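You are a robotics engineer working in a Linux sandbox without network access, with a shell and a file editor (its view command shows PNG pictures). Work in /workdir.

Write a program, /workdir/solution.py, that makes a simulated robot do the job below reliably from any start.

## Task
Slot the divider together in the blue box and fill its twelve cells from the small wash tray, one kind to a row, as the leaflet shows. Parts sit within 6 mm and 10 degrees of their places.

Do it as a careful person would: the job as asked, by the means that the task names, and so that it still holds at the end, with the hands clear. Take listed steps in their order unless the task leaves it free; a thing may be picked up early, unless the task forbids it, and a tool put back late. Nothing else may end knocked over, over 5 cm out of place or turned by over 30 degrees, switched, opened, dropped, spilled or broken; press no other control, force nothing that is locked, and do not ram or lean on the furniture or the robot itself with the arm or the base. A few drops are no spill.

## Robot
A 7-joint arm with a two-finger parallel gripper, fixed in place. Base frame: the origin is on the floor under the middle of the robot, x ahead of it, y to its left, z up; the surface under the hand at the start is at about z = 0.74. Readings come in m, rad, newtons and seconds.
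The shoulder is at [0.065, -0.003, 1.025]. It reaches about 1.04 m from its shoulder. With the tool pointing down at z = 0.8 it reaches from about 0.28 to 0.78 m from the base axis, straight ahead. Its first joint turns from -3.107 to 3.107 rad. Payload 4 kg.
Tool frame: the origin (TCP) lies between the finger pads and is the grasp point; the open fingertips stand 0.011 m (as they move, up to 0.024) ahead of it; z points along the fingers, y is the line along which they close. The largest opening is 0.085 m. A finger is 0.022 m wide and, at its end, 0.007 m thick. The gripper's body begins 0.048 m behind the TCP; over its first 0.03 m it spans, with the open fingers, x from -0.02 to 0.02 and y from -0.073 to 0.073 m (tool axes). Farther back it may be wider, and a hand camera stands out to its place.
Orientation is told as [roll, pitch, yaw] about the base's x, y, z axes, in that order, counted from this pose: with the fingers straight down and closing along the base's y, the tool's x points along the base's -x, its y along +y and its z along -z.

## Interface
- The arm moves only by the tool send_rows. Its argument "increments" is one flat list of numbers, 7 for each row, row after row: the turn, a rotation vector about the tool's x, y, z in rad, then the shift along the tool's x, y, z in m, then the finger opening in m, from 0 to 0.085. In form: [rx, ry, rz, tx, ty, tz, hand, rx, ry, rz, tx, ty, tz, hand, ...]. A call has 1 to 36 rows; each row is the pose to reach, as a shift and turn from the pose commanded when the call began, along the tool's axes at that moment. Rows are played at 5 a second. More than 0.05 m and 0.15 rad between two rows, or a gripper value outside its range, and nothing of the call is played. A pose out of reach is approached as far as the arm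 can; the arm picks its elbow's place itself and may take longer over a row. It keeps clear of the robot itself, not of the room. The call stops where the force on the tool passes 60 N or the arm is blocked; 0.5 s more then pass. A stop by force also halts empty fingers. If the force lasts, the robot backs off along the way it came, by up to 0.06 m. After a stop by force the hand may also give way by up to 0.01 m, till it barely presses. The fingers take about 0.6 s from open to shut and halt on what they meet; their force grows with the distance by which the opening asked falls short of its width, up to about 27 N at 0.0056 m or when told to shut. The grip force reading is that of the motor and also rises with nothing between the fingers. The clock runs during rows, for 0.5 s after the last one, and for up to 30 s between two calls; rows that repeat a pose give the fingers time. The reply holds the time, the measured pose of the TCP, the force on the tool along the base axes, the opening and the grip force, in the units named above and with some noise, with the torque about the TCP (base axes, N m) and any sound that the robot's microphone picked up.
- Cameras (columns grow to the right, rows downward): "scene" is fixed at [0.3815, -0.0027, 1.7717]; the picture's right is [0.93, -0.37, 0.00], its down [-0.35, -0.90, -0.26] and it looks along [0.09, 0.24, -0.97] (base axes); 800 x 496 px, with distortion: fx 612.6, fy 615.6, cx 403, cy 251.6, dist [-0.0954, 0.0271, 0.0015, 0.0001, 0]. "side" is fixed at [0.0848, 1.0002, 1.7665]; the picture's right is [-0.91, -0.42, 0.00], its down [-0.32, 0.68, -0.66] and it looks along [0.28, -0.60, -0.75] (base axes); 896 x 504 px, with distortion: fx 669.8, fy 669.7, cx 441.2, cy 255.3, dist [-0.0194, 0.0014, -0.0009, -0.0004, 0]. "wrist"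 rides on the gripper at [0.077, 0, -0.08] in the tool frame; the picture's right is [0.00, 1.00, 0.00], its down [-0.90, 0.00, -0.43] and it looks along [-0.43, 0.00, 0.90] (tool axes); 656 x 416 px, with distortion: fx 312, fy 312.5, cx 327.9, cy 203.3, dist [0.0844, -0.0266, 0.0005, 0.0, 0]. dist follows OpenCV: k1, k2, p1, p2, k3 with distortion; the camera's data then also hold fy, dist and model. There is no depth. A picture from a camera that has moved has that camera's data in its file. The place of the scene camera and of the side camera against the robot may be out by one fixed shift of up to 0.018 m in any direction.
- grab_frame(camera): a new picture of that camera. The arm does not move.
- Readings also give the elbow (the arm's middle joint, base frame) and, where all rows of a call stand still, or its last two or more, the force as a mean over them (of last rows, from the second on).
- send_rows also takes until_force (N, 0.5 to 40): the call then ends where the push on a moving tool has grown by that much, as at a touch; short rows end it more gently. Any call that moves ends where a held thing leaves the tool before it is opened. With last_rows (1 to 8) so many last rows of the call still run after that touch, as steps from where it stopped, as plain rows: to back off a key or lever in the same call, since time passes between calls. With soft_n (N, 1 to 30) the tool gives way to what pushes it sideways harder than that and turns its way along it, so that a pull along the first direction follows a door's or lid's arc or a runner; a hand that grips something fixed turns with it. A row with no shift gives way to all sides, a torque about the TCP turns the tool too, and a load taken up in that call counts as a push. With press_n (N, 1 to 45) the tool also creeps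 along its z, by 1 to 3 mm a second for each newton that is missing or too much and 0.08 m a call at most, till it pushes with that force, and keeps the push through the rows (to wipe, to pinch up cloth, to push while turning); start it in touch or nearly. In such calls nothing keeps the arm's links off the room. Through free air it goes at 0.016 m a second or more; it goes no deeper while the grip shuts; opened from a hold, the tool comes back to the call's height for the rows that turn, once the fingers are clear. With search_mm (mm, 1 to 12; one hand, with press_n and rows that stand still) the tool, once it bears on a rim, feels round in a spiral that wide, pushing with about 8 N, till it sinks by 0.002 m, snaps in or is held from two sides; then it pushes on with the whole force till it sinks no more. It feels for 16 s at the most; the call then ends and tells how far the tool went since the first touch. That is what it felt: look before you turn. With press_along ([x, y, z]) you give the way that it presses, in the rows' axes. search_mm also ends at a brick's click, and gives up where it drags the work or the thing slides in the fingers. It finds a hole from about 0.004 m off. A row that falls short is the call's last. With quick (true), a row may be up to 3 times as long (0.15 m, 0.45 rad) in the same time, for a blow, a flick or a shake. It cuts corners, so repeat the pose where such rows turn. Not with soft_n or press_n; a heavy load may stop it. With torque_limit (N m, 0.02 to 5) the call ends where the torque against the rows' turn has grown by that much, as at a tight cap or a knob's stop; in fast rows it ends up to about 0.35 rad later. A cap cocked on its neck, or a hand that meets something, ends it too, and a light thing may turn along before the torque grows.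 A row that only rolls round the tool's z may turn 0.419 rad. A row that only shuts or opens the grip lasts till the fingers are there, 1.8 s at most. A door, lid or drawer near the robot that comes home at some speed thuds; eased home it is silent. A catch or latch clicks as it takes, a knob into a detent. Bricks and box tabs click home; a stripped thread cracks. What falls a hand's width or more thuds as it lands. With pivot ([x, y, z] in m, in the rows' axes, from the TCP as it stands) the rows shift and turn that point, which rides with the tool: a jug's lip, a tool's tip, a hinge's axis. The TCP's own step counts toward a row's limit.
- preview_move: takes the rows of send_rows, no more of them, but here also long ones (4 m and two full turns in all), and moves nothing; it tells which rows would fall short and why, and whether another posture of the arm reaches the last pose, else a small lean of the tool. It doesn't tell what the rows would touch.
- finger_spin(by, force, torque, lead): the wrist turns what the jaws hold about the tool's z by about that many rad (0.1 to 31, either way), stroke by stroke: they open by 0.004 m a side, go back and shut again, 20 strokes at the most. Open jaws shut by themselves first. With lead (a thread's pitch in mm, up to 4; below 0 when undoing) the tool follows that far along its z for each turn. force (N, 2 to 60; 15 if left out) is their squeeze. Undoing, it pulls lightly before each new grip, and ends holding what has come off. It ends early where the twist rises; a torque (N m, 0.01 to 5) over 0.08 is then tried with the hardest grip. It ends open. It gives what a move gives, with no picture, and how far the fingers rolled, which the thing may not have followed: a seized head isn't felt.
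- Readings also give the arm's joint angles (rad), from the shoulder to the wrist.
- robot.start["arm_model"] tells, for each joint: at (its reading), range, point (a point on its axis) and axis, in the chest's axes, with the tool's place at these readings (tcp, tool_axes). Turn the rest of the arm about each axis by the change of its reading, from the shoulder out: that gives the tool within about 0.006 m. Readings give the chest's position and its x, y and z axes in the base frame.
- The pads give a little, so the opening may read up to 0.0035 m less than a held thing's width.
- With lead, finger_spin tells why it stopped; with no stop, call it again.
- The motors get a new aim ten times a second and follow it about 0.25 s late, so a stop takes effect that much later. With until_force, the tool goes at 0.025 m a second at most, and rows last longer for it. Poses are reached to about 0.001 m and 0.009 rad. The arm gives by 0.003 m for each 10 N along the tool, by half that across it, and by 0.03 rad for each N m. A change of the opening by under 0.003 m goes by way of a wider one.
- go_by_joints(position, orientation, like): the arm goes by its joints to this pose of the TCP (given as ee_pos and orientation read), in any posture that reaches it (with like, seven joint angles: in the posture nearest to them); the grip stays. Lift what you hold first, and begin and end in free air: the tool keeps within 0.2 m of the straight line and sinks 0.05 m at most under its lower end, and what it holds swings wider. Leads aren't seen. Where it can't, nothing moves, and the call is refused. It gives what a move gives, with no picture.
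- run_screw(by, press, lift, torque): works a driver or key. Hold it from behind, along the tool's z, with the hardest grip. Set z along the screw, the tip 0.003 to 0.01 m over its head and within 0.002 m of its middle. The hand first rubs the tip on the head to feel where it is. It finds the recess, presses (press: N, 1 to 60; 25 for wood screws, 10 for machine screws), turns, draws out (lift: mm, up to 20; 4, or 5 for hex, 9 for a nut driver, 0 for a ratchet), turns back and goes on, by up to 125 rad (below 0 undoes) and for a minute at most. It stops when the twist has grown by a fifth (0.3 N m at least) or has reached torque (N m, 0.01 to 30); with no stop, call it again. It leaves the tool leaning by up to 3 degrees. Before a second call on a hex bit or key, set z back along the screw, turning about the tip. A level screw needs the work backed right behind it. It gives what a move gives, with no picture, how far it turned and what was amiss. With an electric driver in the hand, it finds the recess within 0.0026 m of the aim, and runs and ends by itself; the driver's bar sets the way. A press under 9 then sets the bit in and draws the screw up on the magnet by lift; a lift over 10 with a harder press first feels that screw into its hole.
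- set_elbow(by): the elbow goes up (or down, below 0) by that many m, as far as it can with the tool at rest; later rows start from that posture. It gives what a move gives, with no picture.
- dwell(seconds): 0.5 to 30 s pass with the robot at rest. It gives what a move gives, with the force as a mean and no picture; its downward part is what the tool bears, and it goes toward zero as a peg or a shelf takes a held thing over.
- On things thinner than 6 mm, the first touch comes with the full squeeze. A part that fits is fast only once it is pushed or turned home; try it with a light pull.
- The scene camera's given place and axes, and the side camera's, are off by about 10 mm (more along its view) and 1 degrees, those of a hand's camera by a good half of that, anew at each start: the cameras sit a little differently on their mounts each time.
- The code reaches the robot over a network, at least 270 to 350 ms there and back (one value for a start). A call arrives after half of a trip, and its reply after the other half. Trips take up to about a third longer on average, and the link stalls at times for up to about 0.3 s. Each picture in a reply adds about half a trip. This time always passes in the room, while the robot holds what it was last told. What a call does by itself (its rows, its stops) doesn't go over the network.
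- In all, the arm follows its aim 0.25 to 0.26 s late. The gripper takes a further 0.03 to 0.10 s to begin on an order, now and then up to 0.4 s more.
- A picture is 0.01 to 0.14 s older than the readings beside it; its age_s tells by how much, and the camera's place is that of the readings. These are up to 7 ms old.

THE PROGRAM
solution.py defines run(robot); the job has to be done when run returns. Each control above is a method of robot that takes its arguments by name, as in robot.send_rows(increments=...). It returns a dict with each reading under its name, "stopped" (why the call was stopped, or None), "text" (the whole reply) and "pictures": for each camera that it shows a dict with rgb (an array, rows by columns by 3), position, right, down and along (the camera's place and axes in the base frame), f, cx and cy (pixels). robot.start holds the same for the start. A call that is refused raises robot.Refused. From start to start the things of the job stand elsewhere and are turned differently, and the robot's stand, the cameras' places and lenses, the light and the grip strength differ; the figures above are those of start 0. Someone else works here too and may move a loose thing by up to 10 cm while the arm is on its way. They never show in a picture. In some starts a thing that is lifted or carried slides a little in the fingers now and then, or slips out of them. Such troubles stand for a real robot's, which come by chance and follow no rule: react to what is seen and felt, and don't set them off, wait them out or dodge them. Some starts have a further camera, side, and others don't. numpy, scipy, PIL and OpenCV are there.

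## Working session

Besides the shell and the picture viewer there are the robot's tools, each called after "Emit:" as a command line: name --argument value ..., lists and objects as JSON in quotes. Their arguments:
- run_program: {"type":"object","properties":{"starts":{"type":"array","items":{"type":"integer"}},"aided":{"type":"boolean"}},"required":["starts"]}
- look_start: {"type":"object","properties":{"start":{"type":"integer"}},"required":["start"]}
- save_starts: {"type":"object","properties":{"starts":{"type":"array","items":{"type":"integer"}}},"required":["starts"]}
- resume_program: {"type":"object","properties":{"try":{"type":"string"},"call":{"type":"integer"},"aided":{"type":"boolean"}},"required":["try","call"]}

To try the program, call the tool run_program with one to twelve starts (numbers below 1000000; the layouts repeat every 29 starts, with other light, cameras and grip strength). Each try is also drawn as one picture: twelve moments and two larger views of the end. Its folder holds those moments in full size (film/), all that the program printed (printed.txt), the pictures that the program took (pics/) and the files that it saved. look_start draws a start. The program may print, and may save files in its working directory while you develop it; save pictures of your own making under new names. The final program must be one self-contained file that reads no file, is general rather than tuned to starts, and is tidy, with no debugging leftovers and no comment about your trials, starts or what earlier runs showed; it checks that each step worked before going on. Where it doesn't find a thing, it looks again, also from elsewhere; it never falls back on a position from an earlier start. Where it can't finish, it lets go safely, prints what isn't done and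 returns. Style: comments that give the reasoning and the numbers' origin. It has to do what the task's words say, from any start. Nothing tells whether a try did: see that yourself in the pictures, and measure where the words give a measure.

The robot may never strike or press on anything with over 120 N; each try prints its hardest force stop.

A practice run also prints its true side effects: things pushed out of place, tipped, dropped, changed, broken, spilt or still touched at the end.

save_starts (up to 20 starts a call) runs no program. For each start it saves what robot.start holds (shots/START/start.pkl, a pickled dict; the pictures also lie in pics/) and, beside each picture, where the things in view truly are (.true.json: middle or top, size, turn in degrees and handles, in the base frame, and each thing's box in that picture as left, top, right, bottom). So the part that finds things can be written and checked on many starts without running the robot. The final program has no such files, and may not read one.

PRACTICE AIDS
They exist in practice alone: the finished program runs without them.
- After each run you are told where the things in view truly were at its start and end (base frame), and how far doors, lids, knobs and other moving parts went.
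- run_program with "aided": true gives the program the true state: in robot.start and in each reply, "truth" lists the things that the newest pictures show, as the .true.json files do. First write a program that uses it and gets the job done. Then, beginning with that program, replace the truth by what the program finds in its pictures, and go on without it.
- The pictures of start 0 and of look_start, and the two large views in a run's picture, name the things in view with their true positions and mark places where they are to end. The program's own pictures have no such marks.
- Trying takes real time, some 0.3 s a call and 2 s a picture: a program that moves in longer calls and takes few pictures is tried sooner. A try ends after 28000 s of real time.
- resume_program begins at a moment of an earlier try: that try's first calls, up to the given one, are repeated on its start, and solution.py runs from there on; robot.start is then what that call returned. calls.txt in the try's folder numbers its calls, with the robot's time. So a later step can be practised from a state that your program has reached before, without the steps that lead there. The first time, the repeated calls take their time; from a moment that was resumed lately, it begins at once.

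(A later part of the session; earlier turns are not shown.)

```bash
cd /workdir; mkdir -p v; python3 -c "
import pickle,cv2,numpy as np
S=[pickle.load(open(f'shots/{i}/start.pkl','rb')) for i in range(29)]
for g in range(5):
    ims=[]
    for i in range(g*6,g*6+6):
        if i<29:
            im=S[i]['pictures']['scene']['rgb'][:,:,::-1].copy(); im=cv2.resize(im,(800,496))
            cv2.putText(im,str(i),(10,30),0,1,(0,255,255),2)
        else: im=np.zeros((496,800,3),np.uint8)
        ims.append(im)
    cv2.imwrite(f'v/scene{g}.png',np.vstack([np.hstack(ims[k:k+2]) for k in (0,2,4)]))
import json
for i,s in enumerate(S):
    t=json.load(open(f'shots/{i}/pics/000_scene.true.json'))['things']
    print(i,s['ee_pos'],s['orientation'],s['chest position'],{c:(p['rgb'].shape,p['f'],np.round(p['position'],2).tolist()) for c,p in s['pictures'].items()})
    for x in t:
        if 'divider' in x['name'] or x['tilt']: print('    ',x['name'],x['centre'],x['size'],x['yaw'],x['tilt'])
    print('   ',len(t),set((x['name'],tuple(x['size'])) for x in t if 'divider' not in x['name']))
"
```

```text
0 [0.2704, 0.372, 1.0232] [0.0, 0.0, 0.0] [0.0001, -0.0001, 1.0246] {'scene': ((496, 800, 3), 612.6, [0.38, -0.0, 1.77]), 'wrist': ((416, 656, 3), 312.0, [0.19, 0.37, 1.1]), 'side': ((504, 896, 3), 669.8, [0.08, 1.0, 1.77])}
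     blue divider box [0.471, 0.244, 0.763] [0.171, 0.129, 0.046] -40.0 0
     long divider strip [0.379, 0.502, 0.771] [0.163, 0.003, 0.038] -63.0 0
     long divider strip [0.346, 0.484, 0.771] [0.163, 0.003, 0.038] -63.0 0
     short divider strip [0.312, 0.467, 0.771] [0.121, 0.003, 0.038] -63.0 0
     short divider strip [0.278, 0.45, 0.771] [0.121, 0.003, 0.038] -63.0 0
     short divider strip [0.244, 0.432, 0.771] [0.121, 0.003, 0.038] -63.0 0
    16 {('green collared coupling', (0.03, 0.035, 0.056)), ('brass hose tail', (0.03, 0.035, 0.06)), ('red capped nipple', (0.03, 0.035, 0.058))}
1 [0.4213, 0.1186, 1.0441] [0.0, 0.0, 0.0] [0.0, -0.0, 1.0247] {'scene': ((496, 800, 3), 487.5, [0.19, 0.39, 1.78]), 'wrist': ((416, 656, 3), 312.0, [0.34, 0.12, 1.12]), 'side': ((504, 896, 3), 669.8, [-0.46, 0.32, 1.76])}
     blue divider box [0.453, 0.478, 0.763] [0.171, 0.129, 0.046] 44.0 0
     long divider strip [0.393, 0.641, 0.771] [0.163, 0.003, 0.038] -66.0 0
     long divider strip [0.359, 0.626, 0.771] [0.163, 0.003, 0.038] -66.0 0
     short divider strip [0.324, 0.61, 0.771] [0.121, 0.003, 0.038] -66.0 0
     short divider strip [0.289, 0.595, 0.771] [0.121, 0.003, 0.038] -66.0 0
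     short divider strip [0.254, 0.579, 0.771] [0.121, 0.003, 0.038] -66.0 0
    16 {('green collared coupling', (0.03, 0.035, 0.056)), ('brass hose tail', (0.03, 0.035, 0.06)), ('red capped nipple', (0.03, 0.035, 0.058))}
2 [0.2447, 0.411, 1.0641] [0.0, 0.0, 0.0] [-0.0001, 0.0001, 1.0247] {'scene': ((496, 800, 3), 485.1, [0.34, 0.06, 1.77]), 'wrist': ((416, 656, 3), 312.0, [0.17, 0.41, 1.14]), 'side': ((504, 896, 3), 598.3, [-0.29, 0.39, 1.5])}
     blue divider box [0.47, 0.443, 0.763] [0.171, 0.129, 0.046] -43.0 0
     long divider strip [0.293, 0.636, 0.771] [0.163, 0.003, 0.038] -55.0 0
     long divider strip [0.261, 0.615, 0.771] [0.163, 0.003, 0.038] -55.0 0
     short divider strip [0.23, 0.593, 0.771] [0.121, 0.003, 0.038] -55.0 0
     short divider strip [0.199, 0.571, 0.771] [0.121, 0.003, 0.038] -55.0 0
     short divider strip [0.168, 0.549, 0.771] [0.121, 0.003, 0.038] -55.0 0
    16 {('green collared coupling', (0.03, 0.035, 0.056)), ('brass hose tail', (0.03, 0.035, 0.06)), ('red capped nipple', (0.03, 0.035, 0.058))}
3 [0.541, 0.0519, 1.0135] [0.0, 0.0, 0.0] [-0.0001, 0.0, 1.0248] {'scene': ((496, 800, 3), 432.4, [0.54, 0.24, 1.77]), 'wrist': ((416, 656, 3), 312.0, [0.46, 0.05, 1.09]), 'side': ((504, 896, 3), 496.8, [-0.05, 0.55, 1.53])}
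     blue divider box [0.539, 0.433, 0.763] [0.171, 0.129, 0.046] -44.0 0
     long divider strip [0.347, 0.631, 0.771] [0.163, 0.003, 0.038] -12.0 0
     long divider strip [0.339, 0.594, 0.771] [0.163, 0.003, 0.038] -12.0 0
     short divider strip [0.331, 0.557, 0.771] [0.121, 0.003, 0.038] -12.0 0
     short divider strip [0.323, 0.52, 0.771] [0.121, 0.003, 0.038] -12.0 0
     short divider strip [0.315, 0.483, 0.771] [0.121, 0.003, 0.038] -12.0 0
     red capped nipple [0.844, 0.329, 0.754] [0.03, 0.035, 0.058] -52.0 96
    16 {('green collared coupling', (0.03, 0.035, 0.056)), ('brass hose tail', (0.03, 0.035, 0.06)), ('red capped nipple', (0.03, 0.035, 0.058))}
4 [0.2623, 0.3775, 1.0792] [0.0, 0.0, 0.0] [-0.0002, 0.0, 1.025] {'scene': ((496, 800, 3), 501.4, [0.36, 0.48, 1.8]), 'wrist': ((416, 656, 3), 312.0, [0.19, 0.38, 1.16]), 'side': ((504, 896, 3), 538.8, [-0.26, 0.72, 1.36])}
     blue divider box [0.424, 0.494, 0.763] [0.171, 0.129, 0.046] -132.0 0
     long divider strip [0.307, 0.625, 0.771] [0.163, 0.003, 0.038] -74.0 0
     long divider strip [0.27, 0.614, 0.771] [0.163, 0.003, 0.038] -74.0 0
     short divider strip [0.234, 0.603, 0.771] [0.121, 0.003, 0.038] -74.0 0
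     short divider strip [0.197, 0.593, 0.771] [0.121, 0.003, 0.038] -74.0 0
     short divider strip [0.161, 0.582, 0.771] [0.121, 0.003, 0.038] -74.0 0
    16 {('green collared coupling', (0.03, 0.035, 0.056)), ('brass hose tail', (0.03, 0.035, 0.06)), ('red capped nipple', (0.03, 0.035, 0.058))}
5 [0.3974, 0.231, 1.0952] [0.0, 0.0, 0.0] [0.0001, -0.0001, 1.0248] {'scene': ((496, 800, 3), 598.9, [0.3, -0.05, 1.75]), 'wrist': ((416, 656, 3), 312.0, [0.32, 0.23, 1.18]), 'side': ((504, 896, 3), 619.6, [0.22, 0.75, 1.35])}
     blue divider box [0.507, 0.144, 0.763] [0.171, 0.129, 0.046] -114.0 0
     long divider strip [0.679, 0.382, 0.771] [0.163, 0.003, 0.038] -75.0 0
     long divider strip [0.643, 0.372, 0.771] [0.163, 0.003, 0.038] -75.0 0
     short divider strip [0.606, 0.362, 0.771] [0.121, 0.003, 0.038] -75.0 0
     short divider strip [0.569, 0.353, 0.771] [0.121, 0.003, 0.038] -75.0 0
     short divider strip [0.532, 0.343, 0.771] [0.121, 0.003, 0.038] -75.0 0
    16 {('green collared coupling', (0.03, 0.035, 0.056)), ('brass hose tail', (0.03, 0.035, 0.06)), ('red capped nipple', (0.03, 0.035, 0.058))}
6 [0.2721, 0.3795, 0.9875] [0.0, 0.0, 0.0] [-0.0, -0.0, 1.0248] {'scene': ((496, 800, 3), 612.6, [0.11, 0.16, 1.74]), 'wrist': ((416, 656, 3), 312.0, [0.2, 0.38, 1.07]), 'side': ((504, 896, 3), 669.8, [-0.51, 0.76, 1.61])}
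     blue divider box [0.516, 0.413, 0.763] [0.171, 0.129, 0.046] -53.0 0
     long divider strip [0.351, 0.602, 0.771] [0.163, 0.003, 0.038] -71.0 0
     long divider strip [0.315, 0.589, 0.771] [0.163, 0.003, 0.038] -71.0 0
     short divider strip [0.279, 0.577, 0.771] [0.121, 0.003, 0.038] -71.0 0
     short divider strip [0.244, 0.564, 0.771] [0.121, 0.003, 0.038] -71.0 0
     short divider strip [0.208, 0.552, 0.771] [0.121, 0.003, 0.038] -71.0 0
    16 {('green collared coupling', (0.03, 0.035, 0.056)), ('brass hose tail', (0.03, 0.035, 0.06)), ('red capped nipple', (0.03, 0.035, 0.058))}
7 [0.1472, 0.4356, 1.0066] [0.0, 0.0, 0.0] [-0.0002, -0.0001, 1.0247] {'scene': ((496, 800, 3), 503.1, [0.65, 0.43, 1.76]), 'wrist': ((416, 656, 3), 312.0, [0.07, 0.44, 1.09]), 'side': ((504, 896, 3), 669.8, [-0.22, 0.25, 1.33])}
     blue divider box [0.565, 0.384, 0.763] [0.171, 0.129, 0.046] -50.0 0
     long divider strip [0.424, 0.563, 0.771] [0.163, 0.003, 0.038] -46.0 0
     long divider strip [0.397, 0.536, 0.771] [0.163, 0.003, 0.038] -46.0 0
     short divider strip [0.37, 0.51, 0.771] [0.121, 0.003, 0.038] -46.0 0
     short divider strip [0.343, 0.483, 0.771] [0.121, 0.003, 0.038] -46.0 0
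     short divider strip [0.315, 0.456, 0.771] [0.121, 0.003, 0.038] -46.0 0
    16 {('green collared coupling', (0.03, 0.035, 0.056)), ('brass hose tail', (0.03, 0.035, 0.06)), ('red capped nipple', (0.03, 0.035, 0.058))}
8 [0.455, -0.0676, 1.0472] [0.0, -0.002, -0.002] [-0.0001, -0.0001, 1.0249] {'scene': ((496, 800, 3), 495.6, [0.18, 0.21, 1.76]), 'wrist': ((416, 656, 3), 312.0, [0.38, -0.07, 1.13]), 'side': ((504, 896, 3), 633.2, [-0.19, 0.54, 1.46])}
     blue divider box [0.556, 0.373, 0.763] [0.171, 0.129, 0.046] -44.0 0
     long divider strip [0.342, 0.559, 0.771] [0.163, 0.003, 0.038] -38.0 0
     long divider strip [0.319, 0.529, 0.771] [0.163, 0.003, 0.038] -38.0 0
     short divider strip [0.295, 0.499, 0.771] [0.121, 0.003, 0.038] -38.0 0
     short divider strip [0.272, 0.469, 0.771] [0.121, 0.003, 0.038] -38.0 0
     short divider strip [0.248, 0.439, 0.771] [0.121, 0.003, 0.038] -38.0 0
     green collared coupling [0.464, 0.243, 0.754] [0.03, 0.035, 0.056] 54.0 98
    16 {('green collared coupling', (0.03, 0.035, 0.056)), ('brass hose tail', (0.03, 0.035, 0.06)), ('red capped nipple', (0.03, 0.035, 0.058))}
9 [0.5197, 0.0298, 1.0521] [0.0, 0.0, 0.0] [-0.0001, -0.0001, 1.0248] {'scene': ((496, 800, 3), 612.6, [0.61, 0.21, 2.13]), 'wrist': ((416, 656, 3), 312.0, [0.44, 0.03, 1.13]), 'side': ((504, 896, 3), 669.8, [0.01, 0.72, 1.88])}
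     blue divider box [0.509, 0.128, 0.763] [0.171, 0.129, 0.046] 179.0 0
     long divider strip [0.519, 0.343, 0.771] [0.163, 0.003, 0.038] -102.0 0
     long divider strip [0.482, 0.35, 0.771] [0.163, 0.003, 0.038] -102.0 0
     short divider strip [0.445, 0.358, 0.771] [0.121, 0.003, 0.038] -102.0 0
     short divider strip [0.408, 0.366, 0.771] [0.121, 0.003, 0.038] -102.0 0
     short divider strip [0.37, 0.374, 0.771] [0.121, 0.003, 0.038] -102.0 0
    16 {('green collared coupling', (0.03, 0.035, 0.056)), ('brass hose tail', (0.03, 0.035, 0.06)), ('red capped nipple', (0.03, 0.035, 0.058))}
10 [0.4718, 0.2708, 1.0045] [0.002, 0.0, -0.002] [-0.0, 0.0001, 1.0248] {'scene': ((496, 800, 3), 612.6, [0.37, -0.07, 2.12]), 'wrist': ((416, 656, 3), 312.0, [0.39, 0.27, 1.09]), 'side': ((504, 896, 3), 668.8, [-0.22, 0.55, 1.43])}
     blue divider box [0.512, 0.429, 0.763] [0.171, 0.129, 0.046] -45.0 0
     long divider strip [0.401, 0.579, 0.771] [0.163, 0.003, 0.038] -67.0 0
     long divider strip [0.366, 0.565, 0.771] [0.163, 0.003, 0.038] -67.0 0
     short divider strip [0.331, 0.55, 0.771] [0.121, 0.003, 0.038] -67.0 0
     short divider strip [0.296, 0.535, 0.771] [0.121, 0.003, 0.038] -67.0 0
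     short divider strip [0.26, 0.521, 0.771] [0.121, 0.003, 0.038] -67.0 0
    16 {('green collared coupling', (0.03, 0.035, 0.056)), ('brass hose tail', (0.03, 0.035, 0.06)), ('red capped nipple', (0.03, 0.035, 0.058))}
11 [0.3589, 0.3182, 0.9863] [0.0, 0.0, 0.0] [0.0002, -0.0001, 1.0248] {'scene': ((496, 800, 3), 505.8, [0.52, 0.51, 1.75]), 'wrist': ((416, 656, 3), 312.0, [0.28, 0.32, 1.07]), 'side': ((504, 896, 3), 532.9, [-0.23, 0.52, 1.54])}
     blue divider box [0.382, 0.438, 0.763] [0.171, 0.129, 0.046] -43.0 0
     long divider strip [0.177, 0.643, 0.771] [0.163, 0.003, 0.038] -18.0 0
     long divider strip [0.165, 0.607, 0.771] [0.163, 0.003, 0.038] -18.0 0
     short divider strip [0.153, 0.571, 0.771] [0.121, 0.003, 0.038] -18.0 0
     short divider strip [0.141, 0.535, 0.771] [0.121, 0.003, 0.038] -18.0 0
     short divider strip [0.129, 0.499, 0.771] [0.121, 0.003, 0.038] -18.0 0
    16 {('green collared coupling', (0.03, 0.035, 0.056)), ('brass hose tail', (0.03, 0.035, 0.06)), ('red capped nipple', (0.03, 0.035, 0.058))}
12 [0.3295, 0.3966, 1.0123] [0.0, 0.0, 0.0] [-0.0002, 0.0, 1.0248] {'scene': ((496, 800, 3), 452.5, [0.52, 0.43, 1.8]), 'wrist': ((416, 656, 3), 312.0, [0.25, 0.4, 1.09]), 'side': ((504, 896, 3), 669.8, [-0.85, 0.41, 1.89])}
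     blue divider box [0.566, 0.414, 0.763] [0.171, 0.129, 0.046] -40.0 0
     long divider strip [0.369, 0.555, 0.771] [0.163, 0.003, 0.038] -68.0 0
     long divider strip [0.334, 0.541, 0.771] [0.163, 0.003, 0.038] -68.0 0
     short divider strip [0.298, 0.527, 0.771] [0.121, 0.003, 0.038] -68.0 0
     short divider strip [0.263, 0.513, 0.771] [0.121, 0.003, 0.038] -68.0 0
     short divider strip [0.228, 0.498, 0.771] [0.121, 0.003, 0.038] -68.0 0
    16 {('green collared coupling', (0.03, 0.035, 0.056)), ('brass hose tail', (0.03, 0.035, 0.06)), ('red capped nipple', (0.03, 0.035, 0.058))}
13 [0.4479, -0.1021, 1.0528] [-0.002, 0.0, -0.002] [0.0001, 0.0, 1.0248] {'scene': ((496, 800, 3), 414.1, [0.58, 0.23, 1.8]), 'wrist': ((416, 656, 3), 312.0, [0.37, -0.1, 1.13]), 'side': ((504, 896, 3), 601.6, [-0.17, 0.63, 1.38])}
     blue divider box [0.594, 0.431, 0.763] [0.171, 0.129, 0.046] -46.0 0
     long divider strip [0.408, 0.582, 0.771] [0.163, 0.003, 0.038] -58.0 0
     long divider strip [0.375, 0.562, 0.771] [0.163, 0.003, 0.038] -58.0 0
     short divider strip [0.343, 0.542, 0.771] [0.121, 0.003, 0.038] -58.0 0
     short divider strip [0.311, 0.522, 0.771] [0.121, 0.003, 0.038] -58.0 0
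     short divider strip [0.279, 0.502, 0.771] [0.121, 0.003, 0.038] -58.0 0
    16 {('green collared coupling', (0.03, 0.035, 0.056)), ('brass hose tail', (0.03, 0.035, 0.06)), ('red capped nipple', (0.03, 0.035, 0.058))}
14 [0.4492, 0.0983, 1.0437] [0.0, 0.0, 0.0] [-0.0001, 0.0002, 1.0247] {'scene': ((496, 800, 3), 440.3, [0.58, 0.24, 1.82]), 'wrist': ((416, 656, 3), 312.0, [0.37, 0.1, 1.12]), 'side': ((504, 896, 3), 575.5, [-0.18, 0.31, 1.5])}
     blue divider box [0.548, 0.353, 0.763] [0.171, 0.129, 0.046] -41.0 0
     long divider strip [0.369, 0.509, 0.771] [0.163, 0.003, 0.038] -47.0 0
     long divider strip [0.341, 0.483, 0.771] [0.163, 0.003, 0.038] -47.0 0
     short divider strip [0.313, 0.457, 0.771] [0.121, 0.003, 0.038] -47.0 0
     short divider strip [0.285, 0.432, 0.771] [0.121, 0.003, 0.038] -47.0 0
     short divider strip [0.257, 0.406, 0.771] [0.121, 0.003, 0.038] -47.0 0
    16 {('green collared coupling', (0.03, 0.035, 0.056)), ('brass hose tail', (0.03, 0.035, 0.06)), ('red capped nipple', (0.03, 0.035, 0.058))}
15 [0.4594, 0.0225, 1.0537] [0.0, -0.001, -0.002] [-0.0001, -0.0, 1.0249] {'scene': ((496, 800, 3), 409.4, [0.61, 0.22, 1.8]), 'wrist': ((416, 656, 3), 312.0, [0.38, 0.02, 1.13]), 'side': ((504, 896, 3), 669.8, [-0.4, 0.49, 1.8])}
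     blue divider box [0.454, 0.352, 0.763] [0.171, 0.129, 0.046] 30.0 0
     long divider strip [0.301, 0.501, 0.771] [0.163, 0.003, 0.038] -48.0 0
     long divider strip [0.273, 0.475, 0.771] [0.163, 0.003, 0.038] -48.0 0
     short divider strip [0.245, 0.45, 0.771] [0.121, 0.003, 0.038] -48.0 0
     short divider strip [0.217, 0.424, 0.771] [0.121, 0.003, 0.038] -48.0 0
     short divider strip [0.189, 0.398, 0.771] [0.121, 0.003, 0.038] -48.0 0
    16 {('green collared coupling', (0.03, 0.035, 0.056)), ('brass hose tail', (0.03, 0.035, 0.06)), ('red capped nipple', (0.03, 0.035, 0.058))}
16 [0.1085, 0.3602, 1.0876] [0.0, 0.0, 0.0] [-0.0001, -0.0001, 1.0249] {'scene': ((496, 800, 3), 496.2, [0.51, 0.2, 1.79]), 'wrist': ((416, 656, 3), 312.0, [0.03, 0.36, 1.17]), 'side': ((504, 896, 3), 669.8, [-0.5, 0.57, 2.2])}
     blue divider box [0.488, 0.473, 0.763] [0.171, 0.129, 0.046] 138.0 0
     long divider strip [0.368, 0.627, 0.771] [0.163, 0.003, 0.038] -63.0 0
     long divider strip [0.335, 0.609, 0.771] [0.163, 0.003, 0.038] -63.0 0
     short divider strip [0.301, 0.592, 0.771] [0.121, 0.003, 0.038] -63.0 0
     short divider strip [0.267, 0.574, 0.771] [0.121, 0.003, 0.038] -63.0 0
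     short divider strip [0.233, 0.557, 0.771] [0.121, 0.003, 0.038] -63.0 0
    16 {('green collared coupling', (0.03, 0.035, 0.056)), ('brass hose tail', (0.03, 0.035, 0.06)), ('red capped nipple', (0.03, 0.035, 0.058))}
17 [0.0998, 0.4485, 1.0217] [0.002, -0.002, 0.0] [-0.0001, 0.0, 1.0247] {'scene': ((496, 800, 3), 594.2, [0.21, 0.12, 1.72]), 'wrist': ((416, 656, 3), 312.0, [0.02, 0.45, 1.1]), 'side': ((504, 896, 3), 618.7, [-0.03, 0.79, 1.4])}
     blue divider box [0.539, 0.425, 0.763] [0.171, 0.129, 0.046] -45.0 0
     long divider strip [0.391, 0.543, 0.771] [0.163, 0.003, 0.038] -63.0 0
     long divider strip [0.357, 0.526, 0.771] [0.163, 0.003, 0.038] -63.0 0
     short divider strip [0.324, 0.509, 0.771] [0.121, 0.003, 0.038] -63.0 0
     short divider strip [0.29, 0.492, 0.771] [0.121, 0.003, 0.038] -63.0 0
     short divider strip [0.256, 0.474, 0.771] [0.121, 0.003, 0.038] -63.0 0
    16 {('green collared coupling', (0.03, 0.035, 0.056)), ('brass hose tail', (0.03, 0.035, 0.06)), ('red capped nipple', (0.03, 0.035, 0.058))}
18 [0.4822, -0.0399, 1.0948] [0.0, 0.0, -0.002] [-0.0001, 0.0001, 1.0248] {'scene': ((496, 800, 3), 481.4, [0.38, 0.3, 1.79]), 'wrist': ((416, 656, 3), 312.0, [0.4, -0.04, 1.18]), 'side': ((504, 896, 3), 627.6, [-0.14, 0.24, 1.53])}
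     blue divider box [0.53, 0.274, 0.763] [0.171, 0.129, 0.046] -147.0 0
     long divider strip [0.364, 0.481, 0.771] [0.163, 0.003, 0.038] -48.0 0
     long divider strip [0.336, 0.456, 0.771] [0.163, 0.003, 0.038] -48.0 0
     short divider strip [0.308, 0.43, 0.771] [0.121, 0.003, 0.038] -48.0 0
     short divider strip [0.28, 0.405, 0.771] [0.121, 0.003, 0.038] -48.0 0
     short divider strip [0.252, 0.379, 0.771] [0.121, 0.003, 0.038] -48.0 0
    16 {('green collared coupling', (0.03, 0.035, 0.056)), ('brass hose tail', (0.03, 0.035, 0.06)), ('red capped nipple', (0.03, 0.035, 0.058))}
19 [0.4568, 0.2946, 1.0506] [0.002, -0.002, 0.0] [-0.0001, -0.0001, 1.025] {'scene': ((496, 800, 3), 508.9, [0.72, 0.32, 1.76]), 'wrist': ((416, 656, 3), 312.0, [0.38, 0.29, 1.13]), 'side': ((504, 896, 3), 646.1, [-0.11, 0.49, 1.41])}
     blue divider box [0.598, 0.396, 0.763] [0.171, 0.129, 0.046] -43.0 0
     long divider strip [0.439, 0.608, 0.771] [0.163, 0.003, 0.038] -35.0 0
     long divider strip [0.417, 0.577, 0.771] [0.163, 0.003, 0.038] -35.0 0
     short divider strip [0.395, 0.546, 0.771] [0.121, 0.003, 0.038] -35.0 0
     short divider strip [0.374, 0.515, 0.771] [0.121, 0.003, 0.038] -35.0 0
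     short divider strip [0.352, 0.483, 0.771] [0.121, 0.003, 0.038] -35.0 0
    16 {('green collared coupling', (0.03, 0.035, 0.056)), ('brass hose tail', (0.03, 0.035, 0.06)), ('red capped nipple', (0.03, 0.035, 0.058))}
20 [0.4883, -0.1174, 1.0493] [0.0, 0.0, 0.0] [-0.0001, 0.0001, 1.0247] {'scene': ((496, 800, 3), 433.6, [0.26, 0.21, 1.76]), 'wrist': ((416, 656, 3), 312.0, [0.41, -0.12, 1.13]), 'side': ((504, 896, 3), 669.8, [-0.27, 0.56, 1.84])}
     blue divider box [0.534, 0.386, 0.763] [0.171, 0.129, 0.046] -50.0 0
     long divider strip [0.399, 0.562, 0.771] [0.163, 0.003, 0.038] -31.0 0
     long divider strip [0.38, 0.53, 0.771] [0.163, 0.003, 0.038] -31.0 0
     short divider strip [0.36, 0.497, 0.771] [0.121, 0.003, 0.038] -31.0 0
     short divider strip [0.341, 0.464, 0.771] [0.121, 0.003, 0.038] -31.0 0
     short divider strip [0.322, 0.432, 0.771] [0.121, 0.003, 0.038] -31.0 0
    16 {('green collared coupling', (0.03, 0.035, 0.056)), ('brass hose tail', (0.03, 0.035, 0.06)), ('red capped nipple', (0.03, 0.035, 0.058))}
21 [0.459, 0.2908, 1.0232] [0.0, 0.0, 0.0] [-0.0001, -0.0001, 1.0248] {'scene': ((496, 800, 3), 612.6, [0.68, 0.54, 2.13]), 'wrist': ((416, 656, 3), 312.0, [0.38, 0.29, 1.1]), 'side': ((504, 896, 3), 664.1, [-0.3, 0.52, 1.43])}
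     blue divider box [0.432, 0.483, 0.763] [0.171, 0.129, 0.046] 150.0 0
     long divider strip [0.326, 0.649, 0.771] [0.163, 0.003, 0.038] -68.0 0
     long divider strip [0.291, 0.635, 0.771] [0.163, 0.003, 0.038] -68.0 0
     short divider strip [0.256, 0.621, 0.771] [0.121, 0.003, 0.038] -68.0 0
     short divider strip [0.22, 0.607, 0.771] [0.121, 0.003, 0.038] -68.0 0
     short divider strip [0.185, 0.593, 0.771] [0.121, 0.003, 0.038] -68.0 0
    16 {('green collared coupling', (0.03, 0.035, 0.056)), ('brass hose tail', (0.03, 0.035, 0.06)), ('red capped nipple', (0.03, 0.035, 0.058))}
22 [0.5063, 0.0045, 1.0424] [0.0, 0.0, 0.0] [-0.0002, -0.0, 1.0248] {'scene': ((496, 800, 3), 555.5, [0.26, 0.19, 1.74]), 'wrist': ((416, 656, 3), 312.0, [0.43, 0.0, 1.12]), 'side': ((504, 896, 3), 669.8, [-0.33, 0.64, 1.77])}
     blue divider box [0.36, 0.373, 0.763] [0.171, 0.129, 0.046] -37.0 0
     long divider strip [0.301, 0.595, 0.771] [0.163, 0.003, 0.038] -44.0 0
     long divider strip [0.275, 0.568, 0.771] [0.163, 0.003, 0.038] -44.0 0
     short divider strip [0.248, 0.54, 0.771] [0.121, 0.003, 0.038] -44.0 0
     short divider strip [0.222, 0.513, 0.771] [0.121, 0.003, 0.038] -44.0 0
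     short divider strip [0.195, 0.486, 0.771] [0.121, 0.003, 0.038] -44.0 0
    16 {('green collared coupling', (0.03, 0.035, 0.056)), ('brass hose tail', (0.03, 0.035, 0.06)), ('red capped nipple', (0.03, 0.035, 0.058))}
23 [0.2802, 0.3645, 1.0195] [0.0, 0.0, 0.0] [-0.0001, -0.0001, 1.0247] {'scene': ((496, 800, 3), 546.9, [0.42, 0.03, 1.76]), 'wrist': ((416, 656, 3), 312.0, [0.2, 0.36, 1.1]), 'side': ((504, 896, 3), 646.6, [-0.09, 0.57, 1.51])}
     blue divider box [0.544, 0.385, 0.763] [0.171, 0.129, 0.046] -50.0 0
     long divider strip [0.354, 0.548, 0.771] [0.163, 0.003, 0.038] -44.0 0
     long divider strip [0.328, 0.521, 0.771] [0.163, 0.003, 0.038] -44.0 0
     short divider strip [0.302, 0.493, 0.771] [0.121, 0.003, 0.038] -44.0 0
     short divider strip [0.275, 0.465, 0.771] [0.121, 0.003, 0.038] -44.0 0
     short divider strip [0.249, 0.438, 0.771] [0.121, 0.003, 0.038] -44.0 0
    16 {('green collared coupling', (0.03, 0.035, 0.056)), ('brass hose tail', (0.03, 0.035, 0.06)), ('red capped nipple', (0.03, 0.035, 0.058))}
24 [0.2414, 0.4229, 1.0477] [0.0, 0.0, 0.0] [0.0001, -0.0001, 1.0249] {'scene': ((496, 800, 3), 560.8, [0.35, 0.12, 1.73]), 'wrist': ((416, 656, 3), 312.0, [0.16, 0.42, 1.13]), 'side': ((504, 896, 3), 489.4, [0.33, 0.72, 1.6])}
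     blue divider box [0.526, 0.374, 0.763] [0.171, 0.129, 0.046] -39.0 0
     long divider strip [0.392, 0.554, 0.771] [0.163, 0.003, 0.038] -36.0 0
     long divider strip [0.37, 0.523, 0.771] [0.163, 0.003, 0.038] -36.0 0
     short divider strip [0.348, 0.492, 0.771] [0.121, 0.003, 0.038] -36.0 0
     short divider strip [0.325, 0.461, 0.771] [0.121, 0.003, 0.038] -36.0 0
     short divider strip [0.303, 0.431, 0.771] [0.121, 0.003, 0.038] -36.0 0
    16 {('green collared coupling', (0.03, 0.035, 0.056)), ('brass hose tail', (0.03, 0.035, 0.06)), ('red capped nipple', (0.03, 0.035, 0.058))}
25 [0.4588, 0.0358, 1.0226] [0.0, -0.002, -0.002] [-0.0, 0.0, 1.0247] {'scene': ((496, 800, 3), 600.6, [-0.04, 0.2, 2.09]), 'wrist': ((416, 656, 3), 312.0, [0.38, 0.04, 1.1]), 'side': ((504, 896, 3), 669.8, [-0.56, 0.7, 1.68])}
     blue divider box [0.404, 0.427, 0.763] [0.171, 0.129, 0.046] -41.0 0
     long divider strip [0.244, 0.573, 0.771] [0.163, 0.003, 0.038] -73.0 0
     long divider strip [0.208, 0.561, 0.771] [0.163, 0.003, 0.038] -73.0 0
     short divider strip [0.171, 0.55, 0.771] [0.121, 0.003, 0.038] -73.0 0
     short divider strip [0.135, 0.538, 0.771] [0.121, 0.003, 0.038] -73.0 0
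     short divider strip [0.099, 0.527, 0.771] [0.121, 0.003, 0.038] -73.0 0
    16 {('green collared coupling', (0.03, 0.035, 0.056)), ('brass hose tail', (0.03, 0.035, 0.06)), ('red capped nipple', (0.03, 0.035, 0.058))}
26 [0.442, 0.1272, 1.0454] [0.0, 0.0, 0.0] [0.0001, -0.0001, 1.0249] {'scene': ((496, 800, 3), 459.9, [0.62, 0.38, 1.77]), 'wrist': ((416, 656, 3), 312.0, [0.36, 0.13, 1.13]), 'side': ((504, 896, 3), 536.9, [-0.15, 0.38, 1.61])}
     blue divider box [0.446, 0.458, 0.763] [0.171, 0.129, 0.046] -51.0 0
     long divider strip [0.25, 0.606, 0.771] [0.163, 0.003, 0.038] -32.0 0
     long divider strip [0.229, 0.574, 0.771] [0.163, 0.003, 0.038] -32.0 0
     short divider strip [0.209, 0.541, 0.771] [0.121, 0.003, 0.038] -32.0 0
     short divider strip [0.189, 0.509, 0.771] [0.121, 0.003, 0.038] -32.0 0
     short divider strip [0.168, 0.477, 0.771] [0.121, 0.003, 0.038] -32.0 0
    16 {('green collared coupling', (0.03, 0.035, 0.056)), ('brass hose tail', (0.03, 0.035, 0.06)), ('red capped nipple', (0.03, 0.035, 0.058))}
27 [0.4357, 0.2088, 1.0119] [0.0, 0.0, 0.0] [0.0, -0.0, 1.0247] {'scene': ((496, 800, 3), 419.7, [0.37, 0.47, 1.8]), 'wrist': ((416, 656, 3), 312.0, [0.36, 0.21, 1.09]), 'side': ((504, 896, 3), 613.9, [-0.2, 0.34, 1.56])}
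     blue divider box [0.448, 0.393, 0.763] [0.171, 0.129, 0.046] -46.0 0
     long divider strip [0.311, 0.581, 0.771] [0.163, 0.003, 0.038] -41.0 0
     long divider strip [0.286, 0.552, 0.771] [0.163, 0.003, 0.038] -41.0 0
     short divider strip [0.261, 0.524, 0.771] [0.121, 0.003, 0.038] -41.0 0
     short divider strip [0.237, 0.495, 0.771] [0.121, 0.003, 0.038] -41.0 0
     short divider strip [0.212, 0.466, 0.771] [0.121, 0.003, 0.038] -41.0 0
    16 {('green collared coupling', (0.03, 0.035, 0.056)), ('brass hose tail', (0.03, 0.035, 0.06)), ('red capped nipple', (0.03, 0.035, 0.058))}
28 [0.4897, 0.1401, 1.0353] [0.0, 0.0, 0.0] [0.0, -0.0, 1.0249] {'scene': ((496, 800, 3), 517.8, [0.06, 0.24, 1.76]), 'wrist': ((416, 656, 3), 312.0, [0.41, 0.14, 1.12]), 'side': ((504, 896, 3), 669.8, [-0.52, 0.38, 1.77])}
     blue divider box [0.418, 0.406, 0.763] [0.171, 0.129, 0.046] 131.0 0
     long divider strip [0.298, 0.565, 0.771] [0.163, 0.003, 0.038] -54.0 0
     long divider strip [0.267, 0.543, 0.771] [0.163, 0.003, 0.038] -54.0 0
     short divider strip [0.236, 0.521, 0.771] [0.121, 0.003, 0.038] -54.0 0
     short divider strip [0.205, 0.499, 0.771] [0.121, 0.003, 0.038] -54.0 0
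     short divider strip [0.174, 0.476, 0.771] [0.121, 0.003, 0.038] -54.0 0
    16 {('green collared coupling', (0.03, 0.035, 0.056)), ('brass hose tail', (0.03, 0.035, 0.06)), ('red capped nipple', (0.03, 0.035, 0.058))}
```

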